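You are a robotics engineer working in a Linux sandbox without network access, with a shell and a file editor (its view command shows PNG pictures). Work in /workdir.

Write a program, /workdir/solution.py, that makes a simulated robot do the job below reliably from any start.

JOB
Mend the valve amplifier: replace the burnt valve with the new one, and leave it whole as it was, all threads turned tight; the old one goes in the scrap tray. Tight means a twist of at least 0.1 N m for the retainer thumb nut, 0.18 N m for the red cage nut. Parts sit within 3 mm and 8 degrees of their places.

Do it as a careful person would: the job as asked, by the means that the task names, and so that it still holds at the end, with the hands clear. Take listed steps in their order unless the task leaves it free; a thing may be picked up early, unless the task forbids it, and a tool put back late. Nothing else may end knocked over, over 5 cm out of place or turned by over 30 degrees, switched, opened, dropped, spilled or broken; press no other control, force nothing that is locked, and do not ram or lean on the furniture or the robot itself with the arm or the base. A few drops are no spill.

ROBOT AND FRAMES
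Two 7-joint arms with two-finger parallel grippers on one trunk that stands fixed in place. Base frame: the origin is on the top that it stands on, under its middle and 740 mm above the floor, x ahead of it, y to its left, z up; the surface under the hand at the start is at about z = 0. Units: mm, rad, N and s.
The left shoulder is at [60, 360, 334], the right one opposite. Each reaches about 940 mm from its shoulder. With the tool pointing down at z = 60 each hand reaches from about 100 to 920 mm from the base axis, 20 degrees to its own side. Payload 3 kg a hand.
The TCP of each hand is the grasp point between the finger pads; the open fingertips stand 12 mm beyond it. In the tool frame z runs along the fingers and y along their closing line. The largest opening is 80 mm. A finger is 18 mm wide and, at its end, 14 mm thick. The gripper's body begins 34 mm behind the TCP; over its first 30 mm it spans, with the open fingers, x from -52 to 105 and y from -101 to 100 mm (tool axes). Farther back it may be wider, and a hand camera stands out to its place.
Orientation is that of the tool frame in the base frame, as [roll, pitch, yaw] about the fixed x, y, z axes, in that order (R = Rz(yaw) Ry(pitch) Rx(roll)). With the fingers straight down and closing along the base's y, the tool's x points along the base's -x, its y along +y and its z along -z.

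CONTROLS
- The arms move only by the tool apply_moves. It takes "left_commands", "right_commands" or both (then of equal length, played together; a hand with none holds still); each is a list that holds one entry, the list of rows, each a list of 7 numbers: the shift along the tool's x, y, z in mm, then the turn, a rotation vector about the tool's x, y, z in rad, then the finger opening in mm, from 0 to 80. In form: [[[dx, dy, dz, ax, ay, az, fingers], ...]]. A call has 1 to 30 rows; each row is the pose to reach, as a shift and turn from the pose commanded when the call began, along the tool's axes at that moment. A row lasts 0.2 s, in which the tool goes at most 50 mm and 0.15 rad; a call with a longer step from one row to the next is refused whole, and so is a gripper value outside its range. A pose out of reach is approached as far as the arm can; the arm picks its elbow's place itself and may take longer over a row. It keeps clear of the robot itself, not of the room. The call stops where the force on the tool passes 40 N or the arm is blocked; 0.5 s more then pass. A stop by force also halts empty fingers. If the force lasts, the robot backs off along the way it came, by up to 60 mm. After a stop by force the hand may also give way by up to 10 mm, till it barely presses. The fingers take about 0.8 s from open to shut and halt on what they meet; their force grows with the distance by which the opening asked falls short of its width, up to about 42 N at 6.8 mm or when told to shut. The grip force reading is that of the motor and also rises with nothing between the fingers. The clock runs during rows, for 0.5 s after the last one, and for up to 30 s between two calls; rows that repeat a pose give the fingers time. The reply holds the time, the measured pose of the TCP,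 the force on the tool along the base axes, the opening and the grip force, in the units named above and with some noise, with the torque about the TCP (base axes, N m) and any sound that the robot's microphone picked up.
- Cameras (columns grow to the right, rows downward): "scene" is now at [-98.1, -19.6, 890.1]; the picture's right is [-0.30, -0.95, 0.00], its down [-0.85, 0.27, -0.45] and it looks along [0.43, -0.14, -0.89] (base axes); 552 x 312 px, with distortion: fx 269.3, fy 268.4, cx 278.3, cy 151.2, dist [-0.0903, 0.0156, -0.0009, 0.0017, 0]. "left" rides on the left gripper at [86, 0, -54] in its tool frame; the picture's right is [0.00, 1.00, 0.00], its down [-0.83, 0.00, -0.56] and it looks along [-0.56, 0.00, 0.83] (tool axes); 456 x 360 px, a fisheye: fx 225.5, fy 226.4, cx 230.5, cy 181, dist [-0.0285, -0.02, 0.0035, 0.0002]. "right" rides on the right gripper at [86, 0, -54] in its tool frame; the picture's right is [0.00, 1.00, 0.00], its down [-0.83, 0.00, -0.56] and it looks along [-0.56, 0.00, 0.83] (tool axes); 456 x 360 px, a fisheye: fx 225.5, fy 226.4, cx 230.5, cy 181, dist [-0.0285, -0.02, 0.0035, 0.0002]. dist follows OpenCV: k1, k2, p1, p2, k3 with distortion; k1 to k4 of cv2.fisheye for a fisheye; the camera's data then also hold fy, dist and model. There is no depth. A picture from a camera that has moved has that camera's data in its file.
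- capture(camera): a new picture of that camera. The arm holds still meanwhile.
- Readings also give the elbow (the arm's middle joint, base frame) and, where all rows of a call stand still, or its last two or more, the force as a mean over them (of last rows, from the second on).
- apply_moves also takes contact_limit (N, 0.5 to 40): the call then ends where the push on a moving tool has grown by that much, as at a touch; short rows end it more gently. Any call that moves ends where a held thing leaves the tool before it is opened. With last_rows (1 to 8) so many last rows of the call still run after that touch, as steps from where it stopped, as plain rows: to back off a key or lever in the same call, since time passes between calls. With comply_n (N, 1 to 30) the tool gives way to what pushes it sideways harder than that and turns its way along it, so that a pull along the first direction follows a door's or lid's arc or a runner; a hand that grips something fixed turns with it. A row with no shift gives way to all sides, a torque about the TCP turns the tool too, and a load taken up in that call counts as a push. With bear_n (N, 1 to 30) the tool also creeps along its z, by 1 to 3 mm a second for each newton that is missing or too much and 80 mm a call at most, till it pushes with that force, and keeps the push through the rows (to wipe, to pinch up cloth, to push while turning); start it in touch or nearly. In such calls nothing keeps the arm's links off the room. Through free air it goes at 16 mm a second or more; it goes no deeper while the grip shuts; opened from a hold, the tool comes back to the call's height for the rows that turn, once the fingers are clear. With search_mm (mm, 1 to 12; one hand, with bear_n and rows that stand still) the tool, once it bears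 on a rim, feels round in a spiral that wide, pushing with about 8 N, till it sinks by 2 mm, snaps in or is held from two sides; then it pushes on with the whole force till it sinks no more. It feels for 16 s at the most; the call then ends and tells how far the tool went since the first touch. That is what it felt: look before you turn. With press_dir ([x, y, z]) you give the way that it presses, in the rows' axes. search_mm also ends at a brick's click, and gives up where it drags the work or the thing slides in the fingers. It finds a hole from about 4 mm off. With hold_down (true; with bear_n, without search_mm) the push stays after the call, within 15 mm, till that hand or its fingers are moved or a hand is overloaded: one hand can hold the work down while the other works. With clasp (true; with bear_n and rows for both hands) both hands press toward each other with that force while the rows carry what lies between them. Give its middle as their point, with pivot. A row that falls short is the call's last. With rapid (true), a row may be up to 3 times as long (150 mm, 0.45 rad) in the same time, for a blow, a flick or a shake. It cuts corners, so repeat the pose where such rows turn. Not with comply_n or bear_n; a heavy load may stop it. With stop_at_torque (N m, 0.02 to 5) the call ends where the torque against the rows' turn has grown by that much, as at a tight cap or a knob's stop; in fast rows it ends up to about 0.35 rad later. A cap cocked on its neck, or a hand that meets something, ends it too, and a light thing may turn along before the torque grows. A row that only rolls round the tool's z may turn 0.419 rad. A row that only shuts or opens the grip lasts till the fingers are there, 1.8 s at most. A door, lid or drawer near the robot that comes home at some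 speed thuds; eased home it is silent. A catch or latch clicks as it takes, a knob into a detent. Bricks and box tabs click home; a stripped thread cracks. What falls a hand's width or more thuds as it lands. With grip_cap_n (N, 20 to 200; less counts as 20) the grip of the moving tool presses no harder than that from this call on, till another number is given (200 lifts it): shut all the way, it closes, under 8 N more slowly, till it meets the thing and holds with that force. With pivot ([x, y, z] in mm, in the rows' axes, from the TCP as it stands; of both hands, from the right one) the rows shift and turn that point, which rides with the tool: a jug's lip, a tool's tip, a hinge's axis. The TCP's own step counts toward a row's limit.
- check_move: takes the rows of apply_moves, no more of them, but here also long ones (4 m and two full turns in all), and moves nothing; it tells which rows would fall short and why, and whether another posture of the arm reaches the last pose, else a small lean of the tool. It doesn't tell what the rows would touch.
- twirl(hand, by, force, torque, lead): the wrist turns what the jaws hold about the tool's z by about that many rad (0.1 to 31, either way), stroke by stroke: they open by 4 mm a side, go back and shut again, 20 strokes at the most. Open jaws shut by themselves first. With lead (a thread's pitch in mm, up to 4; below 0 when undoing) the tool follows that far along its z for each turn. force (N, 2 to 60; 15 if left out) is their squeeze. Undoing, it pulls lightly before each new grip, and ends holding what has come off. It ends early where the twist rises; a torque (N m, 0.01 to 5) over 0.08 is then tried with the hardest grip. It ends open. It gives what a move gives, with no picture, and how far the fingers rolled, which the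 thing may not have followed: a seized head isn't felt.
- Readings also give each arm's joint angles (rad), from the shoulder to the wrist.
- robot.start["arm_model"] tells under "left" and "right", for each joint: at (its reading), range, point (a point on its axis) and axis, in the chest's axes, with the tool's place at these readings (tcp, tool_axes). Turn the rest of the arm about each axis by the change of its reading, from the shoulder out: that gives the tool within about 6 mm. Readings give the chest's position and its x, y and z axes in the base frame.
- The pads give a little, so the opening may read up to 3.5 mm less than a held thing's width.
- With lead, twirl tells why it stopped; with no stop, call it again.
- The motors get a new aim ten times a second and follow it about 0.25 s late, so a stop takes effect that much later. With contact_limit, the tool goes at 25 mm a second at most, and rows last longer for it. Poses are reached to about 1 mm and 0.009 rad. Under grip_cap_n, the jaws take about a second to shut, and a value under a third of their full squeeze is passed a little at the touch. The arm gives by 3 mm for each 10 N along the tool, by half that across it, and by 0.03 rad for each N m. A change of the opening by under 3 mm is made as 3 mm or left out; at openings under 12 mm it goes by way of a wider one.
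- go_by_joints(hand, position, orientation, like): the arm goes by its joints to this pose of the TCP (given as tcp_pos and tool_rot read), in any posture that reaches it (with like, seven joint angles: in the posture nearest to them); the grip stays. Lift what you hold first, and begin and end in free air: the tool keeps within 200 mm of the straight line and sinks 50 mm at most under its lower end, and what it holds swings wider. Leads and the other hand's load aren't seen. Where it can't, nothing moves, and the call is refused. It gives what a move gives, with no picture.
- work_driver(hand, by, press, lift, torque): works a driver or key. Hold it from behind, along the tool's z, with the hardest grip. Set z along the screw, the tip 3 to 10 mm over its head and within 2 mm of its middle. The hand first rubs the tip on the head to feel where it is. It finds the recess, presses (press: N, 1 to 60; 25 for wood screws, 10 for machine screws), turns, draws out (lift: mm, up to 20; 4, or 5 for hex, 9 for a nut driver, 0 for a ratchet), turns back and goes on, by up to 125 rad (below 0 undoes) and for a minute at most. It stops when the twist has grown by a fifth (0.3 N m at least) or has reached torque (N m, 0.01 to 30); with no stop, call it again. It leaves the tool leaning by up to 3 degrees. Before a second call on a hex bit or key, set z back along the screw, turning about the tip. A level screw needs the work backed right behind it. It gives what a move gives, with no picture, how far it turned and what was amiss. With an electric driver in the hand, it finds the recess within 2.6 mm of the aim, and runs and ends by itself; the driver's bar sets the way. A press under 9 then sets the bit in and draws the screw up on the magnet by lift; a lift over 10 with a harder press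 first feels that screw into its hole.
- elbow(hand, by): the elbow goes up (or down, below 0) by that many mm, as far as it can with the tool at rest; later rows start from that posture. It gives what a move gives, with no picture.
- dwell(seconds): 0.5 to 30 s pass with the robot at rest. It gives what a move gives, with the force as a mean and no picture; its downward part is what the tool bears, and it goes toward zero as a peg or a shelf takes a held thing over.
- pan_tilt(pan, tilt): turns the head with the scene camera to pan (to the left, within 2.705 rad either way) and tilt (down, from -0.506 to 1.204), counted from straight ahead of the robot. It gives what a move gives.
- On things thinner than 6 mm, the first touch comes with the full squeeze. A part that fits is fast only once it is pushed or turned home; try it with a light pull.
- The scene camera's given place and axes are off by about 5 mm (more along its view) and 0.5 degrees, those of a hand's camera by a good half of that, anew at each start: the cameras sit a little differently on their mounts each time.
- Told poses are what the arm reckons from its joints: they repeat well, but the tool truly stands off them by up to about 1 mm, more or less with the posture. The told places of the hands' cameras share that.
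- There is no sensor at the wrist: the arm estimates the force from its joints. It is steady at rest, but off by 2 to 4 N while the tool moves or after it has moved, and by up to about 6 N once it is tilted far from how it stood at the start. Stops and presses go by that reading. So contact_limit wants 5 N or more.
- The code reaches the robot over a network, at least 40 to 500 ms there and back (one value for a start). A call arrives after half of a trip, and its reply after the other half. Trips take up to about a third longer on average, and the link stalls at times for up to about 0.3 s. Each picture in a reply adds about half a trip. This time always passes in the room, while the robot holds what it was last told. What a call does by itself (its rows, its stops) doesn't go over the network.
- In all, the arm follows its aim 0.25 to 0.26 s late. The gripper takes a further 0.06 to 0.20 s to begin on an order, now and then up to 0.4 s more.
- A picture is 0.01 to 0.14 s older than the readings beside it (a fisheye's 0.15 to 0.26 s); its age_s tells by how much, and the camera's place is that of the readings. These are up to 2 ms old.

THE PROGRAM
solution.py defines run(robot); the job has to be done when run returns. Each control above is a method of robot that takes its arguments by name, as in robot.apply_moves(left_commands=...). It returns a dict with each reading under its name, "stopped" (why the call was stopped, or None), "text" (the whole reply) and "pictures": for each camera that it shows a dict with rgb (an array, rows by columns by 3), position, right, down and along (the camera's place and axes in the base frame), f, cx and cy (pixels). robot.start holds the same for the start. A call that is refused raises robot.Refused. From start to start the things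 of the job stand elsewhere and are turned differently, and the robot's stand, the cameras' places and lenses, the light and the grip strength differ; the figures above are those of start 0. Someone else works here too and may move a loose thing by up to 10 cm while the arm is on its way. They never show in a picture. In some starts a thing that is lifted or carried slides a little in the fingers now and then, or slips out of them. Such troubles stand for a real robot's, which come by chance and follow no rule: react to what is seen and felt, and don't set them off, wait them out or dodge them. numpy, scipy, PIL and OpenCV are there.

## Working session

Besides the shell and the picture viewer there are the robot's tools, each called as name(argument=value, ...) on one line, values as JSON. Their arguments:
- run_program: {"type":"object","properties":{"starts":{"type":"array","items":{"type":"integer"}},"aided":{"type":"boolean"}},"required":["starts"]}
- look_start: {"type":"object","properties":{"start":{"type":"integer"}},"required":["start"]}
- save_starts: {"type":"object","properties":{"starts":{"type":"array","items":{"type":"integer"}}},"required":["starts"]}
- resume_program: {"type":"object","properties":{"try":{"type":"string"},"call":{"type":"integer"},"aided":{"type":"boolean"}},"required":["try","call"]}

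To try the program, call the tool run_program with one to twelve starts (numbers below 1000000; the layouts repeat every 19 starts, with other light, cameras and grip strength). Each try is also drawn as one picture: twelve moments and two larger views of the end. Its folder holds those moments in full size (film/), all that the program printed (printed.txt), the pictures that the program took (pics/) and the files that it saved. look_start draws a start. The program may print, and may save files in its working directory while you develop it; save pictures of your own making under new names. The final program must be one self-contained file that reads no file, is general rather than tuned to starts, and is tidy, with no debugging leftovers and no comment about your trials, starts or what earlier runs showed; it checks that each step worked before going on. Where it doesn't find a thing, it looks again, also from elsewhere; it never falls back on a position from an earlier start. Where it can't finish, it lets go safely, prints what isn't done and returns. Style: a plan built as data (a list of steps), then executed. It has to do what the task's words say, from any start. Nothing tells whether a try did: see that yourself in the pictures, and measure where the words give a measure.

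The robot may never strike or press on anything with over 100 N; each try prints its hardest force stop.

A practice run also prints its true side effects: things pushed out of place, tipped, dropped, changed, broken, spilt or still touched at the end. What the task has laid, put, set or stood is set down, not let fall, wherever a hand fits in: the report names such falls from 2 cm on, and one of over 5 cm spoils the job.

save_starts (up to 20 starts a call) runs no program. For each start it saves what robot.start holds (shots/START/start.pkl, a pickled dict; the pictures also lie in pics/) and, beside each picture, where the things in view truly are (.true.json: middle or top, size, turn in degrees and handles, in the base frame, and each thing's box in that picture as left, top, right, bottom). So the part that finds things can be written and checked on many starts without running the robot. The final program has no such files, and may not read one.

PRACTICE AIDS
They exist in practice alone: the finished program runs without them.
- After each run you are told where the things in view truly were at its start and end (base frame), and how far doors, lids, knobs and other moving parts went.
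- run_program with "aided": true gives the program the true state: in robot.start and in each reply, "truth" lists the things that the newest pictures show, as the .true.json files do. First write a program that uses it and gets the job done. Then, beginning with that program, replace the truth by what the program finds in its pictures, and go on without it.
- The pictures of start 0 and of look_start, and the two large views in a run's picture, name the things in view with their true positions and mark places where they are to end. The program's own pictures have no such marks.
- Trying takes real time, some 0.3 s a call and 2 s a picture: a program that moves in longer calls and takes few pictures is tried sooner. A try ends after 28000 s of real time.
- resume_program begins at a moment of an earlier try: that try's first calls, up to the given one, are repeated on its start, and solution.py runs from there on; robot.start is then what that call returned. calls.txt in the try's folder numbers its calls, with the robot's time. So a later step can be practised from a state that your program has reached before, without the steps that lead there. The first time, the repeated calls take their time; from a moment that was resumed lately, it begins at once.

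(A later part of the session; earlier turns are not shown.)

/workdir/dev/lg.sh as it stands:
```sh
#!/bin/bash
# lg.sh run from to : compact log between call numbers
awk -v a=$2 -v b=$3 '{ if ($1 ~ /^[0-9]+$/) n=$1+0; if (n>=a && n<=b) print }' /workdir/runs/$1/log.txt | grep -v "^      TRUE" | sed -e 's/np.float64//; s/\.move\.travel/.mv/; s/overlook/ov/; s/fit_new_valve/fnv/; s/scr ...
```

run_program(starts=[107,108,109,110,111,112,113,114,115,116,117,118], aided=true)

```text
start 107: the program ran to its end; ended at 1332 s after 673 calls; force stops 0; side effects: none; picture: runs/039_start107/film.png
truly, at the start (base frame, mm): valve cage middle [304.0, 12.0, 107.0], turned -90.0 degrees; new valve middle [226.0, -14.0, 15.0], turned -8.0 degrees; red cage nut middle [304.0, 12.0, 170.0], turned -90.0 degrees; burnt valve middle [304.0, -53.0, 96.0], turned -90.0 degrees; scrap top [318.0, 279.0, 4.0], turned -102.0 degrees; leaflet middle [590.0, -46.0, 133.0], turned -84.0 degrees; scrap tray middle [318.0, 279.0, 15.0], turned -102.0 degrees
truly, at the end (base frame, mm): valve cage middle [303.0, 13.0, 107.0], turned -91.0 degrees; red cage nut middle [303.0, 13.0, 170.0], turned -50.0 degrees; burnt valve middle [310.0, 280.0, 19.0], turned -92.0 degrees; scrap top [318.0, 279.0, 4.0], turned -102.0 degrees; valve amplifier middle [347.0, 10.0, 87.0], turned -90.0 degrees; valve amplifier tone knob middle [252.0, 16.0, 32.0], turned to 0.0 degrees (shut 0.0, open 300.0); valve amplifier volume knob middle [253.0, 73.0, 32.0], turned to 0.0 degrees (shut 0.0, open 300.0); leaflet middle [590.0, -46.0, 133.0], turned -84.0 degrees; valve holding block middle [316.0, -195.0, 11.0], turned -90.0 degrees; scrap tray middle [318.0, 279.0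, 15.0], turned -102.0 degrees; pickup cover middle [248.0, -385.0, 25.0], turned -90.0 degrees; blue bar magnet middle [421.0, -437.0, 13.0], turned -90.0 degrees; brass base plate middle [348.0, -385.0, 31.0], turned -90.0 degrees; leaflet middle [620.0, -610.0, 133.0], turned -90.0 degrees; black coil middle [356.0, -825.0, 15.0], turned -90.0 degrees
truly, parts that move: valve amplifier volume knob turns from 0 (shut) to 300 (open) degrees: 0 at the start, 0 to 0 on the way, 0 at the end; valve amplifier tone knob turns from 0 (shut) to 300 (open) degrees: 0 at the start, 0 to 0 on the way, 0 at the end
Mishap: the left hand lost what it held.
The amplifier is mended.

start 108: the program ran to its end; ended at 1528 s after 721 calls; force stops 0; side effects: none; picture: runs/039_start108/film.png
truly, at the start (base frame, mm): valve cage middle [254.0, 112.0, 107.0], turned -90.0 degrees; new valve middle [143.0, 58.0, 15.0], turned -84.0 degrees; red cage nut middle [254.0, 112.0, 170.0], turned -90.0 degrees; burnt valve middle [254.0, 47.0, 96.0], turned -90.0 degrees; scrap top [323.0, 374.0, 4.0], turned -128.0 degrees; leaflet middle [552.0, 223.0, 133.0], turned -91.0 degrees; scrap tray middle [323.0, 374.0, 15.0], turned -128.0 degrees; valve amplifier middle [299.0, 110.0, 87.0], turned -90.0 degrees
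truly, at the end (base frame, mm): valve cage middle [254.0, 113.0, 107.0], turned -90.0 degrees; red cage nut middle [253.0, 113.0, 170.0], turned -49.0 degrees; burnt valve middle [319.0, 366.0, 19.0], turned -20.0 degrees; scrap top [323.0, 374.0, 4.0], turned -128.0 degrees; valve amplifier middle [298.0, 110.0, 87.0], turned -91.0 degrees; valve amplifier tone knob middle [202.0, 116.0, 32.0], turned to 0.0 degrees (shut 0.0, open 300.0); valve amplifier volume knob middle [203.0, 173.0, 32.0], turned to 0.0 degrees (shut 0.0, open 300.0); valve holding block middle [167.0, 3.0, 11.0], turned -114.0 degrees; leaflet middle [552.0, 223.0, 133.0], turned -91.0 degrees; black coil middle [306.0, -725.0, 15.0], turned -90.0 degrees; cream coil middle [364.0, -725.0, 15.0], turned -90.0 degrees; pole piece board middle [286.0, -725.0, 9.0], turned -90.0 degrees; scrap tray middle [323.0, 374.0, 15.0], turned -128.0 degrees; leaflet middle [570.0, -510.0, 133.0], turned -90.0 degrees
truly, parts that move: valve amplifier tone knob turns from 0 (shut) to 300 (open) degrees: 0 at the start, 0 to 0 on the way, 0 at the end; valve amplifier volume knob turns from 0 (shut) to 300 (open) degrees: 0 at the start, 0 to 0 on the way, 0 at the end
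Mishap: the inner thumb nut is no longer where it stood.
The amplifier is mended.

start 109: the program ran to its end; ended at 1315 s after 721 calls; force stops 0; side effects: none; picture: runs/039_start109/film.png
truly, at the start (base frame, mm): valve cage middle [254.0, -38.0, 107.0], turned -90.0 degrees; new valve middle [152.0, -58.0, 15.0], turned -158.0 degrees; red cage nut middle [254.0, -38.0, 170.0], turned -90.0 degrees; scrap top [227.0, 199.0, 4.0], turned -90.0 degrees; leaflet middle [534.0, -131.0, 133.0], turned -91.0 degrees; red bar magnet middle [371.0, -383.0, 13.0], turned -90.0 degrees; valve holding block middle [266.0, -245.0, 11.0], turned -90.0 degrees; brass base plate middle [298.0, -435.0, 31.0], turned -90.0 degrees; valve amplifier middle [299.0, -40.0, 87.0], turned -90.0 degrees; blue bar magnet middle [371.0, -487.0, 13.0], turned -90.0 degrees
truly, at the end (base frame, mm): valve cage middle [254.0, -37.0, 107.0], turned -90.0 degrees; red cage nut middle [253.0, -37.0, 170.0], turned -36.0 degrees; burnt valve middle [219.0, 199.0, 19.0], turned -73.0 degrees; scrap top [227.0, 199.0, 4.0], turned -90.0 degrees; valve amplifier middle [298.0, -40.0, 87.0], turned -90.0 degrees; valve amplifier tone knob middle [203.0, -34.0, 32.0], turned to 0.0 degrees (shut 0.0, open 300.0); valve amplifier volume knob middle [203.0, 23.0, 32.0], turned to 0.0 degrees (shut 0.0, open 300.0); leaflet middle [534.0, -131.0, 133.0], turned -91.0 degrees; valve holding block middle [266.0, -245.0, 11.0], turned -90.0 degrees; scrap tray middle [227.0, 199.0, 15.0], turned -90.0 degrees; blue bar magnet middle [371.0, -487.0, 13.0], turned -90.0 degrees; leaflet middle [570.0, -660.0, 133.0], turned -90.0 degrees; brass base plate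 middle [298.0, -435.0, 31.0], turned -90.0 degrees; pickup cover middle [198.0, -435.0, 25.0], turned -90.0 degrees; cover board middle [281.0, -435.0, 8.0], turned -90.0 degrees; red bar magnet middle [371.0, -383.0, 13.0], turned -90.0 degrees
truly, parts that move: valve amplifier tone knob turns from 0 (shut) to 300 (open) degrees: 0 at the start, 0 to 0 on the way, 0 at the end; valve amplifier volume knob turns from 0 (shut) to 300 (open) degrees: 0 at the start, 0 to 0 on the way, 0 at the end
Mishap: the retainer is no longer where it stood.
The amplifier is mended.

start 110: the program ran to its end; ended at 1229 s after 646 calls; force stops 0; side effects: none; picture: runs/039_start110/film.png
truly, at the start (base frame, mm): valve cage middle [304.0, 12.0, 107.0], turned -90.0 degrees; new valve middle [345.0, -254.0, 15.0], turned -77.0 degrees; red cage nut middle [304.0, 12.0, 170.0], turned -90.0 degrees; burnt valve middle [304.0, -53.0, 96.0], turned -90.0 degrees; scrap top [335.0, 286.0, 4.0], turned -69.0 degrees; leaflet middle [580.0, -49.0, 133.0], turned -92.0 degrees; valve amplifier middle [349.0, 10.0, 87.0], turned -90.0 degrees; red bar magnet middle [421.0, -333.0, 13.0], turned -90.0 degrees
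truly, at the end (base frame, mm): valve cage middle [304.0, 13.0, 107.0], turned -90.0 degrees; red cage nut middle [303.0, 12.0, 170.0], turned -41.0 degrees; burnt valve middle [327.0, 278.0, 19.0], turned -54.0 degrees; scrap top [335.0, 286.0, 4.0], turned -69.0 degrees; valve amplifier middle [348.0, 10.0, 87.0], turned -90.0 degrees; valve amplifier tone knob middle [252.0, 16.0, 32.0], turned to 0.0 degrees (shut 0.0, open 300.0); valve amplifier volume knob middle [253.0, 73.0, 32.0], turned to 0.0 degrees (shut 0.0, open 300.0); leaflet middle [580.0, -49.0, 133.0], turned -92.0 degrees; valve holding block middle [316.0, -195.0, 11.0], turned -90.0 degrees; scrap tray middle [335.0, 286.0, 15.0], turned -69.0 degrees; pickup cover middle [248.0, -385.0, 25.0], turned -90.0 degrees; blue bar magnet middle [421.0, -437.0, 13.0], turned -90.0 degrees; brass base plate middle [348.0, -385.0, 31.0], turned -90.0 degrees; leaflet middle [620.0, -610.0, 133.0], turned -90.0 degrees; black coil middle [356.0, -825.0, 15.0], turned -90.0 degrees
truly, parts that move: valve amplifier tone knob turns from 0 (shut) to 300 (open) degrees: 0 at the start, 0 to 0 on the way, 0 at the end; valve amplifier volume knob turns from 0 (shut) to 300 (open) degrees: 0 at the start, 0 to 0 on the way, 0 at the end
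The amplifier is mended.

start 111: the program ran to its end; ended at 1031 s after 668 calls; force stops 3, the hardest at 41 N; side effects: none; picture: runs/039_start111/film.png
truly, at the start (base frame, mm): valve cage middle [254.0, 62.0, 107.0], turned -90.0 degrees; new valve middle [171.0, -111.0, 15.0], turned -162.0 degrees; red cage nut middle [254.0, 62.0, 170.0], turned -90.0 degrees; burnt valve middle [254.0, -3.0, 96.0], turned -90.0 degrees; scrap top [406.0, 313.0, 4.0], turned -94.0 degrees; leaflet middle [523.0, -28.0, 133.0], turned -93.0 degrees; scrap tray middle [406.0, 313.0, 15.0], turned -94.0 degrees
truly, at the end (base frame, mm): valve retainer middle [249.0, 1.0, 139.0], turned -91.0 degrees; valve cage middle [485.0, 602.0, 55.0], turned 0.0 degrees; new valve middle [250.0, 0.0, 96.0], turned -91.0 degrees; retainer thumb nut middle [520.0, 446.0, 7.0], turned -67.0 degrees; retainer thumb nut middle [66.0, -116.0, 7.0], turned -66.0 degrees; red cage nut middle [381.0, 535.0, 9.0], turned -141.0 degrees; burnt valve middle [405.0, 306.0, 19.0], turned 1.0 degrees; scrap top [406.0, 313.0, 4.0], turned -94.0 degrees; valve amplifier tone knob middle [200.0, 69.0, 32.0], turned to 0.0 degrees (shut 0.0, open 300.0); valve amplifier middle [296.0, 62.0, 87.0], turned -91.0 degrees; valve amplifier volume knob middle [202.0, 126.0, 32.0], turned to 0.0 degrees (shut 0.0, open 300.0); valve holding block middle [266.0, -145.0, 11.0], turned -90.0 degrees; leaflet middle [570.0, -560.0, 133.0], turned -90.0 degrees; pickup cover middle [198.0, -335.0, 25.0], turned -90.0 degrees; black coil middle [306.0, -775.0, 15.0], turned -90.0 degrees; cream coil middle [364.0, -775.0, 15.0], turned -90.0 degrees
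truly, parts that move: valve amplifier tone knob turns from 0 (shut) to 300 (open) degrees: 0 at the start, 0 to 0 on the way, 0 at the end; valve amplifier volume knob turns from 0 (shut) to 300 (open) degrees: 0 at the start, 0 to 0 on the way, 0 at the end
Mishap: the left hand lost what it held.
Mishap: the retainer is not seen in its place.
Mishap: the outer thumb nut does not take its thread.
Mishap: the left hand lost what it held.
Mishap: the outer thumb nut is not seen on its thread.
Mishap: the left hand lost what it held.
Not done: tighten the outer thumb nut; tighten the inner thumb nut; find the thumb nuts again; put the cage back; tighten the red cage nut.

start 112: the program ran to its end; ended at 1416 s after 755 calls; force stops 0; side effects: none; picture: runs/039_start112/film.png
truly, at the start (base frame, mm): valve cage middle [304.0, -88.0, 107.0], turned -90.0 degrees; new valve middle [203.0, -257.0, 15.0], turned 159.0 degrees; red cage nut middle [304.0, -88.0, 170.0], turned -90.0 degrees; burnt valve middle [304.0, -153.0, 96.0], turned -90.0 degrees; scrap top [296.0, 155.0, 4.0], turned -75.0 degrees; leaflet middle [575.0, -31.0, 133.0], turned -86.0 degrees; red bar magnet middle [421.0, -433.0, 13.0], turned -90.0 degrees; brass base plate middle [348.0, -485.0, 31.0], turned -90.0 degrees; blue bar magnet middle [421.0, -537.0, 13.0], turned -90.0 degrees; valve amplifier middle [349.0, -90.0, 87.0], turned -90.0 degrees; cover board middle [331.0, -485.0, 8.0], turned -90.0 degrees; valve holding block middle [316.0, -295.0, 11.0], turned -90.0 degrees; pickup cover middle [248.0, -485.0, 25.0], turned -90.0 degrees
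truly, at the end (base frame, mm): valve cage middle [302.0, -87.0, 107.0], turned -91.0 degrees; red cage nut middle [302.0, -86.0, 170.0], turned -12.0 degrees; burnt valve middle [290.0, 150.0, 19.0], turned -29.0 degrees; scrap top [296.0, 155.0, 4.0], turned -75.0 degrees; valve amplifier middle [347.0, -89.0, 87.0], turned -91.0 degrees; valve amplifier tone knob middle [252.0, -83.0, 32.0], turned to 0.0 degrees (shut 0.0, open 300.0); valve amplifier volume knob middle [252.0, -26.0, 32.0], turned to 0.0 degrees (shut 0.0, open 300.0); leaflet middle [576.0, -32.0, 133.0], turned -86.0 degrees; valve holding block middle [316.0, -295.0, 11.0], turned -90.0 degrees; pickup cover middle [248.0, -485.0, 25.0], turned -90.0 degrees; brass base plate middle [348.0, -485.0, 31.0], turned -90.0 degrees; scrap tray middle [296.0, 155.0, 15.0], turned -75.0 degrees; blue bar magnet middle [421.0, -537.0, 13.0], turned -90.0 degrees; cover board middle [331.0, -485.0, 8.0], turned -90.0 degrees; red bar magnet middle [421.0, -433.0, 13.0], turned -90.0 degrees
truly, parts that move: valve amplifier tone knob turns from 0 (shut) to 300 (open) degrees: 0 at the start, 0 to 0 on the way, 0 at the end; valve amplifier volume knob turns from 0 (shut) to 300 (open) degrees: 0 at the start, 0 to 0 on the way, 0 at the end
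Mishap: the left hand lost what it held.
The amplifier is mended.

start 113: the program ran to its end; ended at 1366 s after 726 calls; force stops 0; side effects: none; picture: runs/039_start113/film.png
truly, at the start (base frame, mm): valve cage middle [254.0, -38.0, 107.0], turned -90.0 degrees; new valve middle [187.0, -248.0, 15.0], turned -11.0 degrees; red cage nut middle [254.0, -38.0, 170.0], turned -90.0 degrees; burnt valve middle [254.0, -103.0, 96.0], turned -90.0 degrees; scrap top [291.0, 238.0, 4.0], turned -118.0 degrees; leaflet middle [505.0, 12.0, 133.0], turned -90.0 degrees; red bar magnet middle [371.0, -383.0, 13.0], turned -90.0 degrees; brass base plate middle [298.0, -435.0, 31.0], turned -90.0 degrees; blue bar magnet middle [371.0, -487.0, 13.0], turned -90.0 degrees; valve holding block middle [238.0, -258.0, 11.0], turned -91.0 degrees; cover board middle [281.0, -435.0, 8.0], turned -90.0 degrees; valve amplifier middle [299.0, -40.0, 87.0], turned -90.0 degrees; pickup cover middle [198.0, -435.0, 25.0], turned -90.0 degrees
truly, at the end (base frame, mm): valve cage middle [254.0, -37.0, 107.0], turned -90.0 degrees; red cage nut middle [253.0, -38.0, 170.0], turned -33.0 degrees; burnt valve middle [288.0, 235.0, 19.0], turned -22.0 degrees; scrap top [291.0, 238.0, 4.0], turned -118.0 degrees; valve amplifier middle [298.0, -40.0, 87.0], turned -90.0 degrees; valve amplifier tone knob middle [203.0, -34.0, 32.0], turned to 0.0 degrees (shut 0.0, open 300.0); valve amplifier volume knob middle [203.0, 23.0, 32.0], turned to 0.0 degrees (shut 0.0, open 300.0); leaflet middle [505.0, 12.0, 133.0], turned -90.0 degrees; valve holding block middle [238.0, -259.0, 11.0], turned -92.0 degrees; blue bar magnet middle [371.0, -487.0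, 13.0], turned -90.0 degrees; leaflet middle [570.0, -660.0, 133.0], turned -90.0 degrees; brass base plate middle [298.0, -435.0, 31.0], turned -90.0 degrees; pickup cover middle [198.0, -435.0, 25.0], turned -90.0 degrees; scrap tray middle [291.0, 238.0, 15.0], turned -118.0 degrees; cover board middle [281.0, -435.0, 8.0], turned -90.0 degrees; red bar magnet middle [371.0, -383.0, 13.0], turned -90.0 degrees
truly, parts that move: valve amplifier tone knob turns from 0 (shut) to 300 (open) degrees: 0 at the start, 0 to 0 on the way, 0 at the end; valve amplifier volume knob turns from 0 (shut) to 300 (open) degrees: 0 at the start, 0 to 0 on the way, 0 at the end
The amplifier is mended.

start 114: the program ran to its end; ended at 1293 s after 678 calls; force stops 0; side effects: none; picture: runs/039_start114/film.png
truly, at the start (base frame, mm): valve cage middle [304.0, -88.0, 107.0], turned -90.0 degrees; new valve middle [383.0, -320.0, 15.0], turned -158.0 degrees; red cage nut middle [304.0, -88.0, 170.0], turned -90.0 degrees; burnt valve middle [304.0, -153.0, 96.0], turned -90.0 degrees; scrap top [283.0, 161.0, 4.0], turned -114.0 degrees; leaflet middle [599.0, -154.0, 133.0], turned -87.0 degrees; red bar magnet middle [421.0, -433.0, 13.0], turned -90.0 degrees; blue bar magnet middle [421.0, -537.0, 13.0], turned -90.0 degrees; brass base plate middle [348.0, -485.0, 31.0], turned -90.0 degrees; leaflet middle [620.0, -710.0, 133.0], turned -90.0 degrees; valve amplifier middle [349.0, -90.0, 87.0], turned -90.0 degrees; cover board middle [331.0, -485.0, 8.0], turned -90.0 degrees; valve holding block middle [316.0, -295.0, 11.0], turned -90.0 degrees; pickup cover middle [248.0, -485.0, 25.0], turned -90.0 degrees
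truly, at the end (base frame, mm): valve cage middle [302.0, -86.0, 107.0], turned -90.0 degrees; red cage nut middle [302.0, -87.0, 170.0], turned -34.0 degrees; burnt valve middle [276.0, 157.0, 19.0], turned -50.0 degrees; scrap top [283.0, 161.0, 4.0], turned -114.0 degrees; valve amplifier middle [347.0, -89.0, 87.0], turned -91.0 degrees; valve amplifier tone knob middle [252.0, -83.0, 32.0], turned to 0.0 degrees (shut 0.0, open 300.0); valve amplifier volume knob middle [252.0, -26.0, 32.0], turned to 0.0 degrees (shut 0.0, open 300.0); valve holding block middle [316.0, -295.0, 11.0], turned -90.0 degrees; leaflet middle [599.0, -154.0, 133.0], turned -87.0 degrees; pickup cover middle [248.0, -485.0, 25.0], turned -90.0 degrees; brass base plate middle [348.0, -485.0, 31.0], turned -90.0 degrees; scrap tray middle [283.0, 161.0, 15.0], turned -114.0 degrees; blue bar magnet middle [421.0, -537.0, 13.0], turned -90.0 degrees; cover board middle [331.0, -485.0, 8.0], turned -90.0 degrees; red bar magnet middle [421.0, -433.0, 13.0], turned -90.0 degrees
truly, parts that move: valve amplifier tone knob turns from 0 (shut) to 300 (open) degrees: 0 at the start, 0 to 0 on the way, 0 at the end; valve amplifier volume knob turns from 0 (shut) to 300 (open) degrees: 0 at the start, 0 to 0 on the way, 0 at the end
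The amplifier is mended.

start 115: the program ran to its end; ended at 1367 s after 695 calls; force stops 1, the hardest at 40 N; side effects: none; picture: runs/039_start115/film.png
truly, at the start (base frame, mm): valve cage middle [254.0, 112.0, 107.0], turned -90.0 degrees; new valve middle [226.0, -117.0, 15.0], turned 110.0 degrees; red cage nut middle [254.0, 112.0, 170.0], turned -90.0 degrees; burnt valve middle [254.0, 47.0, 96.0], turned -90.0 degrees; scrap top [265.0, 389.0, 4.0], turned -87.0 degrees; leaflet middle [517.0, 113.0, 133.0], turned -94.0 degrees
truly, at the end (base frame, mm): valve cage middle [254.0, 112.0, 107.0], turned -90.0 degrees; red cage nut middle [254.0, 112.0, 170.0], turned -41.0 degrees; burnt valve middle [258.0, 388.0, 19.0], turned -71.0 degrees; scrap top [265.0, 389.0, 4.0], turned -87.0 degrees; valve amplifier middle [298.0, 110.0, 87.0], turned -90.0 degrees; valve amplifier tone knob middle [203.0, 115.0, 32.0], turned to 0.0 degrees (shut 0.0, open 300.0); valve amplifier volume knob middle [203.0, 172.0, 32.0], turned to 0.0 degrees (shut 0.0, open 300.0); leaflet middle [517.0, 113.0, 133.0], turned -94.0 degrees; valve holding block middle [214.0, -70.0, 11.0], turned -68.0 degrees; black coil middle [306.0, -725.0, 15.0], turned -90.0 degrees; cream coil middle [364.0, -725.0, 15.0], turned -90.0 degrees; pole piece board middle [286.0, -725.0, 9.0], turned -90.0 degrees; leaflet middle [570.0, -510.0, 133.0], turned -90.0 degrees; scrap tray middle [265.0, 389.0, 15.0], turned -87.0 degrees
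truly, parts that move: valve amplifier tone knob turns from 0 (shut) to 300 (open) degrees: 0 at the start, 0 to 0 on the way, 0 at the end; valve amplifier volume knob turns from 0 (shut) to 300 (open) degrees: 0 at the start, 0 to 0 on the way, 0 at the end
The amplifier is mended.

start 116: the program ran to its end; ended at 1483 s after 674 calls; force stops 0; side effects: none; picture: runs/039_start116/film.png
truly, at the start (base frame, mm): valve cage middle [304.0, 12.0, 107.0], turned -90.0 degrees; new valve middle [345.0, -251.0, 15.0], turned -83.0 degrees; red cage nut middle [304.0, 12.0, 170.0], turned -90.0 degrees; burnt valve middle [304.0, -53.0, 96.0], turned -90.0 degrees; scrap top [317.0, 248.0, 4.0], turned -89.0 degrees; leaflet middle [618.0, 119.0, 133.0], turned -91.0 degrees; red bar magnet middle [421.0, -333.0, 13.0], turned -90.0 degrees; valve holding block middle [316.0, -195.0, 11.0], turned -90.0 degrees; brass base plate middle [348.0, -385.0, 31.0], turned -90.0 degrees; blue bar magnet middle [421.0, -437.0, 13.0], turned -90.0 degrees; cover board middle [331.0, -385.0, 8.0], turned -90.0 degrees; pickup cover middle [248.0, -385.0, 25.0], turned -90.0 degrees; valve amplifier middle [349.0, 10.0, 87.0], turned -90.0 degrees; scrap tray middle [317.0, 248.0, 15.0], turned -89.0 degrees
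truly, at the end (base frame, mm): valve cage middle [301.0, 13.0, 107.0], turned -91.0 degrees; red cage nut middle [302.0, 13.0, 170.0], turned -36.0 degrees; burnt valve middle [312.0, 239.0, 19.0], turned -22.0 degrees; scrap top [317.0, 248.0, 4.0], turned -89.0 degrees; valve amplifier middle [346.0, 10.0, 87.0], turned -91.0 degrees; valve amplifier tone knob middle [251.0, 17.0, 32.0], turned to 0.0 degrees (shut 0.0, open 300.0); valve amplifier volume knob middle [252.0, 74.0, 32.0], turned to 0.0 degrees (shut 0.0, open 300.0); valve holding block middle [316.0, -195.0, 11.0], turned -90.0 degrees; scrap tray middle [317.0, 248.0, 15.0], turned -89.0 degrees; leaflet middle [618.0, 119.0, 133.0], turned -91.0 degrees; pickup cover middle [248.0, -385.0, 25.0], turned -90.0 degrees; blue bar magnet middle [421.0, -437.0, 13.0], turned -90.0 degrees; brass base plate middle [348.0, -385.0, 31.0], turned -90.0 degrees; leaflet middle [620.0, -610.0, 133.0], turned -90.0 degrees; black coil middle [356.0, -825.0, 15.0], turned -90.0 degrees
truly, parts that move: valve amplifier tone knob turns from 0 (shut) to 300 (open) degrees: 0 at the start, 0 to 0 on the way, 0 at the end; valve amplifier volume knob turns from 0 (shut) to 300 (open) degrees: 0 at the start, 0 to 0 on the way, 0 at the end
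The amplifier is mended.

start 117: the program ran to its end; ended at 1369 s after 697 calls; force stops 0; side effects: none; picture: runs/039_start117/film.png
truly, at the start (base frame, mm): valve cage middle [304.0, -88.0, 107.0], turned -90.0 degrees; new valve middle [205.0, -142.0, 15.0], turned -129.0 degrees; red cage nut middle [304.0, -88.0, 170.0], turned -90.0 degrees; burnt valve middle [304.0, -153.0, 96.0], turned -90.0 degrees; scrap top [354.0, 178.0, 4.0], turned -90.0 degrees; leaflet middle [586.0, -97.0, 133.0], turned -99.0 degrees; valve amplifier middle [349.0, -90.0, 87.0], turned -90.0 degrees; red bar magnet middle [421.0, -433.0, 13.0], turned -90.0 degrees; valve amplifier volume knob middle [253.0, -28.0, 32.0], turned to 0.0 degrees (shut 0.0, open 300.0); scrap tray middle [354.0, 178.0, 15.0], turned -90.0 degrees; valve amplifier tone knob middle [253.0, -85.0, 32.0], turned to 0.0 degrees (shut 0.0, open 300.0); blue bar magnet middle [421.0, -537.0, 13.0], turned -90.0 degrees; brass base plate middle [348.0, -485.0, 31.0], turned -90.0 degrees
truly, at the end (base frame, mm): valve cage middle [304.0, -89.0, 107.0], turned -90.0 degrees; new valve middle [304.0, -153.0, 96.0], turned -89.0 degrees; red cage nut middle [304.0, -88.0, 170.0], turned -73.0 degrees; burnt valve middle [346.0, 171.0, 19.0], turned -74.0 degrees; scrap top [355.0, 178.0, 4.0], turned -90.0 degrees; valve amplifier middle [348.0, -90.0, 87.0], turned -90.0 degrees; valve amplifier tone knob middle [253.0, -85.0, 32.0], turned to 0.0 degrees (shut 0.0, open 300.0); valve amplifier volume knob middle [253.0, -28.0, 32.0], turned to 0.0 degrees (shut 0.0, open 300.0); leaflet middle [586.0, -97.0, 133.0], turned -99.0 degrees; valve holding block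 middle [316.0, -295.0, 11.0], turned -90.0 degrees; pickup cover middle [248.0, -485.0, 25.0], turned -90.0 degrees; brass base plate middle [348.0, -485.0, 31.0], turned -90.0 degrees; blue bar magnet middle [421.0, -537.0, 13.0], turned -90.0 degrees; cover board middle [331.0, -485.0, 8.0], turned -90.0 degrees; scrap tray middle [355.0, 178.0, 15.0], turned -90.0 degrees; red bar magnet middle [421.0, -433.0, 13.0], turned -90.0 degrees
truly, parts that move: valve amplifier volume knob turns from 0 (shut) to 300 (open) degrees: 0 at the start, 0 to 0 on the way, 0 at the end; valve amplifier tone knob turns from 0 (shut) to 300 (open) degrees: 0 at the start, 0 to 0 on the way, 0 at the end
The amplifier is mended.

start 118: the program ran to its end; ended at 1331 s after 706 calls; force stops 0; side effects: none; picture: runs/039_start118/film.png
truly, at the start (base frame, mm): valve cage middle [304.0, -38.0, 107.0], turned -90.0 degrees; new valve middle [212.0, -113.0, 15.0], turned -80.0 degrees; red cage nut middle [304.0, -38.0, 170.0], turned -90.0 degrees; scrap top [359.0, 206.0, 4.0], turned -100.0 degrees; leaflet middle [590.0, 3.0, 133.0], turned -87.0 degrees; red bar magnet middle [421.0, -383.0, 13.0], turned -90.0 degrees; brass base plate middle [348.0, -435.0, 31.0], turned -90.0 degrees; valve holding block middle [316.0, -245.0, 11.0], turned -90.0 degrees; blue bar magnet middle [421.0, -487.0, 13.0], turned -90.0 degrees; cover board middle [331.0, -435.0, 8.0], turned -90.0 degrees; pickup cover middle [248.0, -435.0, 25.0], turned -90.0 degrees; valve amplifier middle [349.0, -40.0, 87.0], turned -90.0 degrees; scrap tray middle [359.0, 206.0, 15.0], turned -100.0 degrees
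truly, at the end (base frame, mm): valve cage middle [303.0, -37.0, 107.0], turned -91.0 degrees; red cage nut middle [303.0, -38.0, 170.0], turned -35.0 degrees; burnt valve middle [354.0, 197.0, 19.0], turned -21.0 degrees; scrap top [359.0, 206.0, 4.0], turned -100.0 degrees; valve amplifier middle [348.0, -40.0, 87.0], turned -90.0 degrees; valve amplifier tone knob middle [253.0, -35.0, 32.0], turned to 0.0 degrees (shut 0.0, open 300.0); valve amplifier volume knob middle [253.0, 22.0, 32.0], turned to 0.0 degrees (shut 0.0, open 300.0); leaflet middle [590.0, 3.0, 133.0], turned -87.0 degrees; valve holding block middle [316.0, -245.0, 11.0], turned -90.0 degrees; scrap tray middle [359.0, 206.0, 15.0], turned -100.0 degrees; pickup cover middle [248.0, -435.0, 25.0], turned -90.0 degrees; brass base plate middle [348.0, -435.0, 31.0], turned -90.0 degrees; blue bar magnet middle [421.0, -487.0, 13.0], turned -90.0 degrees; cover board middle [331.0, -435.0, 8.0], turned -90.0 degrees; leaflet middle [620.0, -660.0, 133.0], turned -90.0 degrees
truly, parts that move: valve amplifier tone knob turns from 0 (shut) to 300 (open) degrees: 0 at the start, 0 to 0 on the way, 0 at the end; valve amplifier volume knob turns from 0 (shut) to 300 (open) degrees: 0 at the start, 0 to 0 on the way, 0 at the end
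Mishap: the inner thumb nut is no longer where it stood.
The amplifier is mended.
```

```bash
cd /workdir; grep -n "STEP\|##" runs/039_start111/log.txt; n=$(grep "STEP.*fit_new" runs/039_start111/log.txt | cut -d' ' -f2); dev/lg.sh 039_start111 $n $((n+95)) 200 | sed 's/ q \[.*ez[0-9]*//' | cut -c1-190
```

```text
41:STEP 20 find_amplifier True
53:STEP 30 look_round True
103:STEP 79 undo red cage nut True
119:STEP 95 lift_off cage True
124:STEP 98 square_up True
176:STEP 148 undo outer thumb nut True
268:STEP 239 undo inner thumb nut True
284:STEP 255 lift_off retainer True
315:STEP 283 scrap_burnt_valve True
406:STEP 368 fit_new_valve True
422:## Mishap: the left hand lost what it held.
492:## Mishap: the retainer is not seen in its place.
509:STEP 460 put_back retainer True
534:## Mishap: the outer thumb nut does not take its thread.
605:## Mishap: the left hand lost what it held.
624:## Mishap: the outer thumb nut is not seen on its thread.
738:## Mishap: the left hand lost what it held.
741:STEP 667 do_up outer thumb nut False
743:STEP 668 draw_back True
744:## Not done: tighten the outer thumb nut; tighten the inner thumb nut; find the thumb nuts again; put the cage back; tighten the red cage nut.
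368 fnv.outer.skew_in_socket PIC left [164.0 -7.0 245.0]
   > find_mark -180
   > skew_in_socket -0.7
STEP 368 fnv True
370 t660 put_back.locate.glance_at.ov.move_to_first L [455.5 379.7 87.3] yaw -90 tilt 15 F [-2.3 -1.7 -1.7] Tz -0.23 w 42.0 0.0   
371 put_back.locate.glance_at.ov PIC left [456.0 448.0 162.0]
   > sightings ('retainer' [([457.9 447.4 3.0] -90.4)])
373 t663 put_back.take.move L [455.4 448.7 22.7] yaw -90 F [-0.2 1.0 -0.9] Tz -0.05 w 48.0 0.0   
374 put_back.take PIC left [456.0 533.0 77.0]
   > sightings ('retainer' [([458.1 448.4 3.0] -90.7)])
375 t665 put_back.take.close_on.settle L [455.2 448.4 22.6] yaw -90 F [-0.4 -3.3 -0.9] Tz -0.24 w 48.0 0.0   
376 t666 put_back.take.close_on.settle L [458.0 447.5 23.1] yaw -90 F [-0.6 -1.7 -0.5] Tz -0.07 w 48.0 0.0   
377 t667 put_back.take.close_on.feel L [457.5 447.7 14.1] yaw -90 F [0.7 -1.2 0.1] Tz -0.35 w 48.0 0.2 CL8  
378 t669 put_back.take.close_on.grip.fingers L [457.5 447.7 14.2] yaw -90 F [0.3 -1.1 -0.3] Tz -0.36 w 35.1 34.5 cap200  
379 t671 put_back.take.lift L [457.6 447.6 39.2] yaw -90 F [1.2 -2.9 -3.1] Tz -0.22 w 34.9 33.6   
381 t675 put_back.lower_onto.move L [255.4 -6.3 206.4] yaw -89 tilt 1 F [-1.0 -0.2 -2.3] Tz -0.32 w 5.5 0.0  STOP row 19 the held thing left the tool
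      TEXT left joints allow a turn about the tool's z of: [2.967 -3.316] | stopped in row 19 the held thing left the tool
## Mishap: the left hand lost what it held.
382 t676 free_hands.fingers L [255.6 -6.2 206.4] yaw -89 tilt 1 F [-0.9 -0.9 -2.0] Tz -0.28 w 18.1 0.1   
383 t678 free_hands.back_off L [255.1 -6.1 236.8] yaw -89 F [-0.9 -1.9 -1.7] Tz -0.25 w 18.1 0.0   
385 t680 put_back.locate.retrieve.seek.examine.views_round.ov.move_to_first L [215.2 -31.7 260.2] yaw -107 tilt 15 F [1.4 -1.3 -3.7] Tz 0.01 w 18.1 0.0   
386 put_back.locate.retrieve.seek.examine.views_round.ov PIC left [236.0 34.0 335.0]
388 t683 put_back.locate.retrieve.seek.examine.views_round.ov.move_to_first L [209.6 -111.2 259.6] yaw -112 tilt 15 F [-1.0 -2.5 -1.6] Tz -0.26 w 18.1 0.0   
389 put_back.locate.retrieve.seek.examine.views_round.ov PIC left [236.0 -48.0 335.0]
391 t685 put_back.locate.retrieve.seek.examine.views_round.ov.move_to_first L [235.1 -72.5 259.8] yaw -107 tilt 15 F [0.7 -3.2 -1.3] Tz -0.13 w 18.1 0.0   
392 put_back.locate.retrieve.seek.examine.views_round.ov PIC left [256.0 -8.0 335.0]
   > find_loose ('retainer' 40 (0.49) [255.6 -10.0 145.0] 91 'aspect' 0 'ground' 142.0)
   > find_loose ('retainer' 4 (0.54) [254.9 -10.3 150.0] 91 'aspect' 1 'ground' 140.0)
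396 t693 put_back.locate.retrieve.set_down_anew.outer.approach.move L [254.3 -10.5 191.4] yaw -89 F [1.1 -0.8 -2.1] Tz -0.17 w 48.0 0.0   
   > approach (0 1 0 0 (6.2) 0)
397 t694 put_back.locate.retrieve.set_down_anew.close_on.settle L [255.1 -10.2 191.4] yaw -89 F [0.2 -3.5 -1.3] Tz -0.2 w 48.0 0.1   
398 t696 put_back.locate.retrieve.set_down_anew.close_on.feel L [254.7 -9.7 161.1] yaw -89 F [-0.5 -2.3 -0.7] Tz -0.12 w 48.0 0.0 CL8  
399 t698 put_back.locate.retrieve.set_down_anew.close_on.feel L [254.8 -9.9 154.4] yaw -89 F [0.7 -0.1 -1.3] Tz -0.22 w 48.0 0.1 CL6  
400 t699 put_back.locate.retrieve.set_down_anew.close_on.grip.fingers L [254.8 -9.9 154.4] yaw -89 F [0.7 -0.2 -1.3] Tz -0.22 w 35.4 35.1 cap200  
401 t701 put_back.locate.retrieve.set_down_anew.lift L [254.7 -10.5 184.1] yaw -89 F [0.4 -2.2 -3.1] Tz -0.25 w 35.4 34.9   
403 t708 put_back.locate.retrieve.set_down_anew.park.move_to_first L [279.4 600.9 64.2] yaw 0 F [-1.6 -2.3 -1.6] Tz 0.01 w 35.4 35.2   
404 t709 put_back.locate.retrieve.set_down_anew.park.move_to_first L [278.9 600.3 39.5] yaw 0 F [1.8 -2.8 -2.0] Tz -0.15 w 35.3 34.9   
405 t712 put_back.locate.retrieve.set_down_anew.park.feel L [278.8 600.5 13.8] yaw 0 F [-0.7 -3.9 -1.2] Tz -0.2 w 35.4 35.4 CL8  
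406 t713 put_back.locate.retrieve.set_down_anew.park.release.fingers L [278.8 600.5 13.8] yaw 0 F [-0.6 -3.8 -0.7] Tz -0.2 w 48.4 0.2   
407 t714 put_back.locate.retrieve.set_down_anew.park.release.back_off L [278.8 600.6 51.6] yaw 0 F [-1.0 -1.6 -3.4] Tz -0.09 w 48.4 0.0   
409 t719 put_back.locate.retrieve.seek.examine.views_round.ov.move_to_first L [246.8 709.1 125.6] yaw 100 tilt 15 F [-0.2 -2.9 -2.9] Tz -0.15 w 48.4 0.0   
410 put_back.locate.retrieve.seek.examine.views_round.ov PIC left [259.0 640.0 200.0]
412 t724 put_back.locate.retrieve.seek.examine.views_round.ov.move_to_first L [328.1 560.5 125.6] yaw 0 tilt 15 F [-0.7 0.1 -2.8] Tz -0.14 w 48.4 0.1   
413 put_back.locate.retrieve.seek.examine.views_round.ov PIC left [259.0 559.0 200.0]
415 t729 put_back.locate.retrieve.seek.examine.views_round.ov.move_to_first L [275.9 669.2 125.4] yaw 93 tilt 15 F [-1.2 -1.1 -1.2] Tz -0.07 w 48.4 0.0   
416 put_back.locate.retrieve.seek.examine.views_round.ov PIC left [279.0 599.0 200.0]
   > find_loose ('retainer' 40 (0.6) [277.4 600.2 3.0] 0 'aspect' 0 'ground' 0.0)
   > find_loose ('retainer' 4 (0.61) [277.5 600.4 3.0] -1 'aspect' 0 'ground' 0.0)
418 t736 put_back.locate.retrieve.glance_at.ov.move_to_first L [326.7 550.8 147.6] yaw -45 tilt 15 F [0.0 -1.8 -0.8] Tz -0.11 w 48.4 0.1   
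419 put_back.locate.retrieve.glance_at.ov PIC left [278.0 600.0 222.0]
   > sightings ('retainer' [([278.2 600.6 3.0] -0.7)])
421 t738 put_back.locate.glance_at.ov.move_to_first L [326.7 550.8 147.9] yaw -45 tilt 15 F [0.0 -1.7 -0.7] Tz -0.1 w 48.4 0.1   
422 put_back.locate.glance_at.ov PIC left [278.0 600.0 222.0]
   > sightings ('retainer' [([278.2 600.4 3.0] -0.4)])
424 t742 put_back.take.move L [278.9 600.5 23.0] yaw -0 F [0.0 -3.2 -1.1] Tz 0.02 w 48.4 0.1   
425 put_back.take PIC left [193.0 600.0 78.0]
   > sightings ('retainer' [([277.4 600.4 3.0] -0.0)])
426 t744 put_back.take.close_on.settle L [278.1 600.0 23.3] yaw -0 F [0.5 0.1 -2.4] Tz -0.07 w 48.4 0.0   
427 t745 put_back.take.close_on.feel L [278.0 600.6 14.4] yaw -0 F [0.5 -2.3 -2.3] Tz -0.1 w 48.4 0.0 CL8  
428 t746 put_back.take.close_on.grip.fingers L [278.0 600.6 14.5] yaw -0 F [0.4 -2.3 -2.1] Tz -0.11 w 35.1 34.3 cap200  
429 t748 put_back.take.lift L [278.2 600.6 39.3] yaw -0 F [0.1 -1.8 -2.0] Tz -0.15 w 35.1 34.8   
431 t755 put_back.lower_onto.move L [256.2 -5.6 207.0] yaw -89 F [1.2 -0.8 -2.4] Tz 0.01 w 34.9 34.2   
432 t756 put_back.lower_onto.move L [256.3 -5.4 207.0] yaw -89 F [1.2 -0.6 -2.5] Tz 0.0 w 34.9 33.6   
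433 t757 put_back.lower_onto.settle L [256.1 -5.3 206.9] yaw -89 F [0.7 -1.3 -1.1] Tz -0.14 w 34.9 33.7   
434 t759 put_back.lower_onto.settle L [254.4 -4.6 206.3] yaw -89 F [-0.3 -1.5 -1.9] Tz -0.18 w 34.9 33.6   
435 t760 put_back.lower_onto.settle L [254.0 -5.4 206.4] yaw -89 F [1.4 -1.8 0.1] Tz -0.2 w 34.9 34.2   
436 t762 put_back.lower_onto.feel L [253.8 -5.5 169.0] yaw -89 F [-1.7 -1.5 -0.2] Tz -0.03 w 34.9 33.9 CL8  
437 t764 put_back.lower_onto.settle L [253.7 -5.3 169.0] yaw -89 F [0.8 -1.4 -1.0] Tz -0.21 w 34.9 33.8   
438 t765 put_back.lower_onto.settle L [254.5 -5.1 168.4] yaw -89 F [-0.5 -1.6 -0.8] Tz -0.08 w 34.9 33.6   
439 t766 put_back.lower_onto.settle L [253.7 -5.2 168.6] yaw -89 F [-2.6 -0.4 1.9] Tz 0.08 w 34.9 34.3   
440 t768 put_back.lower_onto.feel L [253.9 -5.4 168.6] yaw -89 F [-2.3 -0.4 0.9] Tz -0.25 w 34.9 34.2 CL8 STOP row 3 touch
441 t772 put_back.lower_onto L [252.8 -3.2 154.4] yaw -89 F [1.0 0.2 -0.8] Tz -0.25 w 34.9 33.9 {'bear_n': 7 'search_mm': 4} STOP row 3 it sank and bears again
442 t773 put_back.release.fingers L [252.8 -3.2 154.4] yaw -89 F [0.7 0.2 -1.4] Tz -0.24 w 47.9 0.0   
443 t774 put_back.release.back_off L [252.6 -2.6 204.5] yaw -89 F [0.1 -2.2 -4.0] Tz -0.32 w 47.9 0.1   
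445 t778 put_back.glance_at.ov.move_to_first L [205.2 -54.4 222.0] yaw -135 tilt 15 F [1.8 -3.2 -1.8] Tz 0.05 w 47.9 0.0   
446 put_back.glance_at.ov PIC left [254.0 -6.0 297.0]
   > sightings ('retainer' [])
## Mishap: the retainer is not seen in its place.
447 t779 free_hands.fingers L [205.2 -54.4 222.0] yaw -135 tilt 15 F [1.9 -3.2 -1.6] Tz 0.04 w 59.9 0.0   
448 t780 free_hands.back_off L [199.6 -59.4 250.8] yaw -135 tilt 15 F [-0.5 -2.0 -1.7] Tz 0.02 w 59.9 0.1   
449 t782 untwist L [199.3 -59.4 400.3] yaw -135 tilt 15 F [0.5 -3.2 -2.8] Tz -0.06 w 59.9 0.0   
450 t784 untwist.swing_to L [449.9 150.2 529.8] yaw 180 F [-0.5 -1.9 -1.1] Tz -0.07 w 59.9 0.1   
452 t789 put_back.locate.retrieve.seek.examine.views_round.ov.move_to_first L [314.0 26.3 383.3] yaw -31 tilt 14 F [-0.5 0.7 1.3] Tz -0.2 w 59.9 0.1   
453 t792 put_back.locate.retrieve.seek.examine.views_round.ov.move_to_first L [300.8 14.4 260.0] yaw -17 tilt 15 F [-2.1 0.4 1.5] Tz -0.06 w 59.9 0.1   
454 put_back.locate.retrieve.seek.examine.views_round.ov PIC left [234.0 34.0 334.0]
456 t794 put_back.locate.retrieve.seek.examine.views_round.ov.move_to_first L [298.9 -73.1 260.5] yaw -22 tilt 15 F [0.3 -0.4 -2.0] Tz -0.28 w 59.9 0.1   
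457 put_back.locate.retrieve.seek.examine.views_round.ov PIC left [235.0 -48.0 335.0]
459 t797 put_back.locate.retrieve.seek.examine.views_round.ov.move_to_first L [321.2 -26.6 260.0] yaw -17 tilt 15 F [-1.1 -1.7 -1.9] Tz -0.44 w 59.9 0.0   
460 put_back.locate.retrieve.seek.examine.views_round.ov PIC left [255.0 -7.0 335.0]
   > find_loose ('retainer' 40 (0.55) [253.9 -3.2 137.0] 91 'aspect' 0 'ground' 134.0)
   > find_loose ('retainer' 4 (0.56) [253.5 -3.1 135.0] 91 'aspect' 0 'ground' 132.0)
STEP 460 put_back retainer True
462 t804 do_up.locate.glance_at.ov.move_to_first L [394.5 373.2 118.8] yaw -89 tilt 15 F [-0.8 -2.1 -0.6] Tz -0.26 w 59.9 0.1   
463 do_up.locate.glance_at.ov PIC left [394.0 442.0 193.0]
   > sightings ('outer thumb nut' [[394.0 443.1 13.5]])
```

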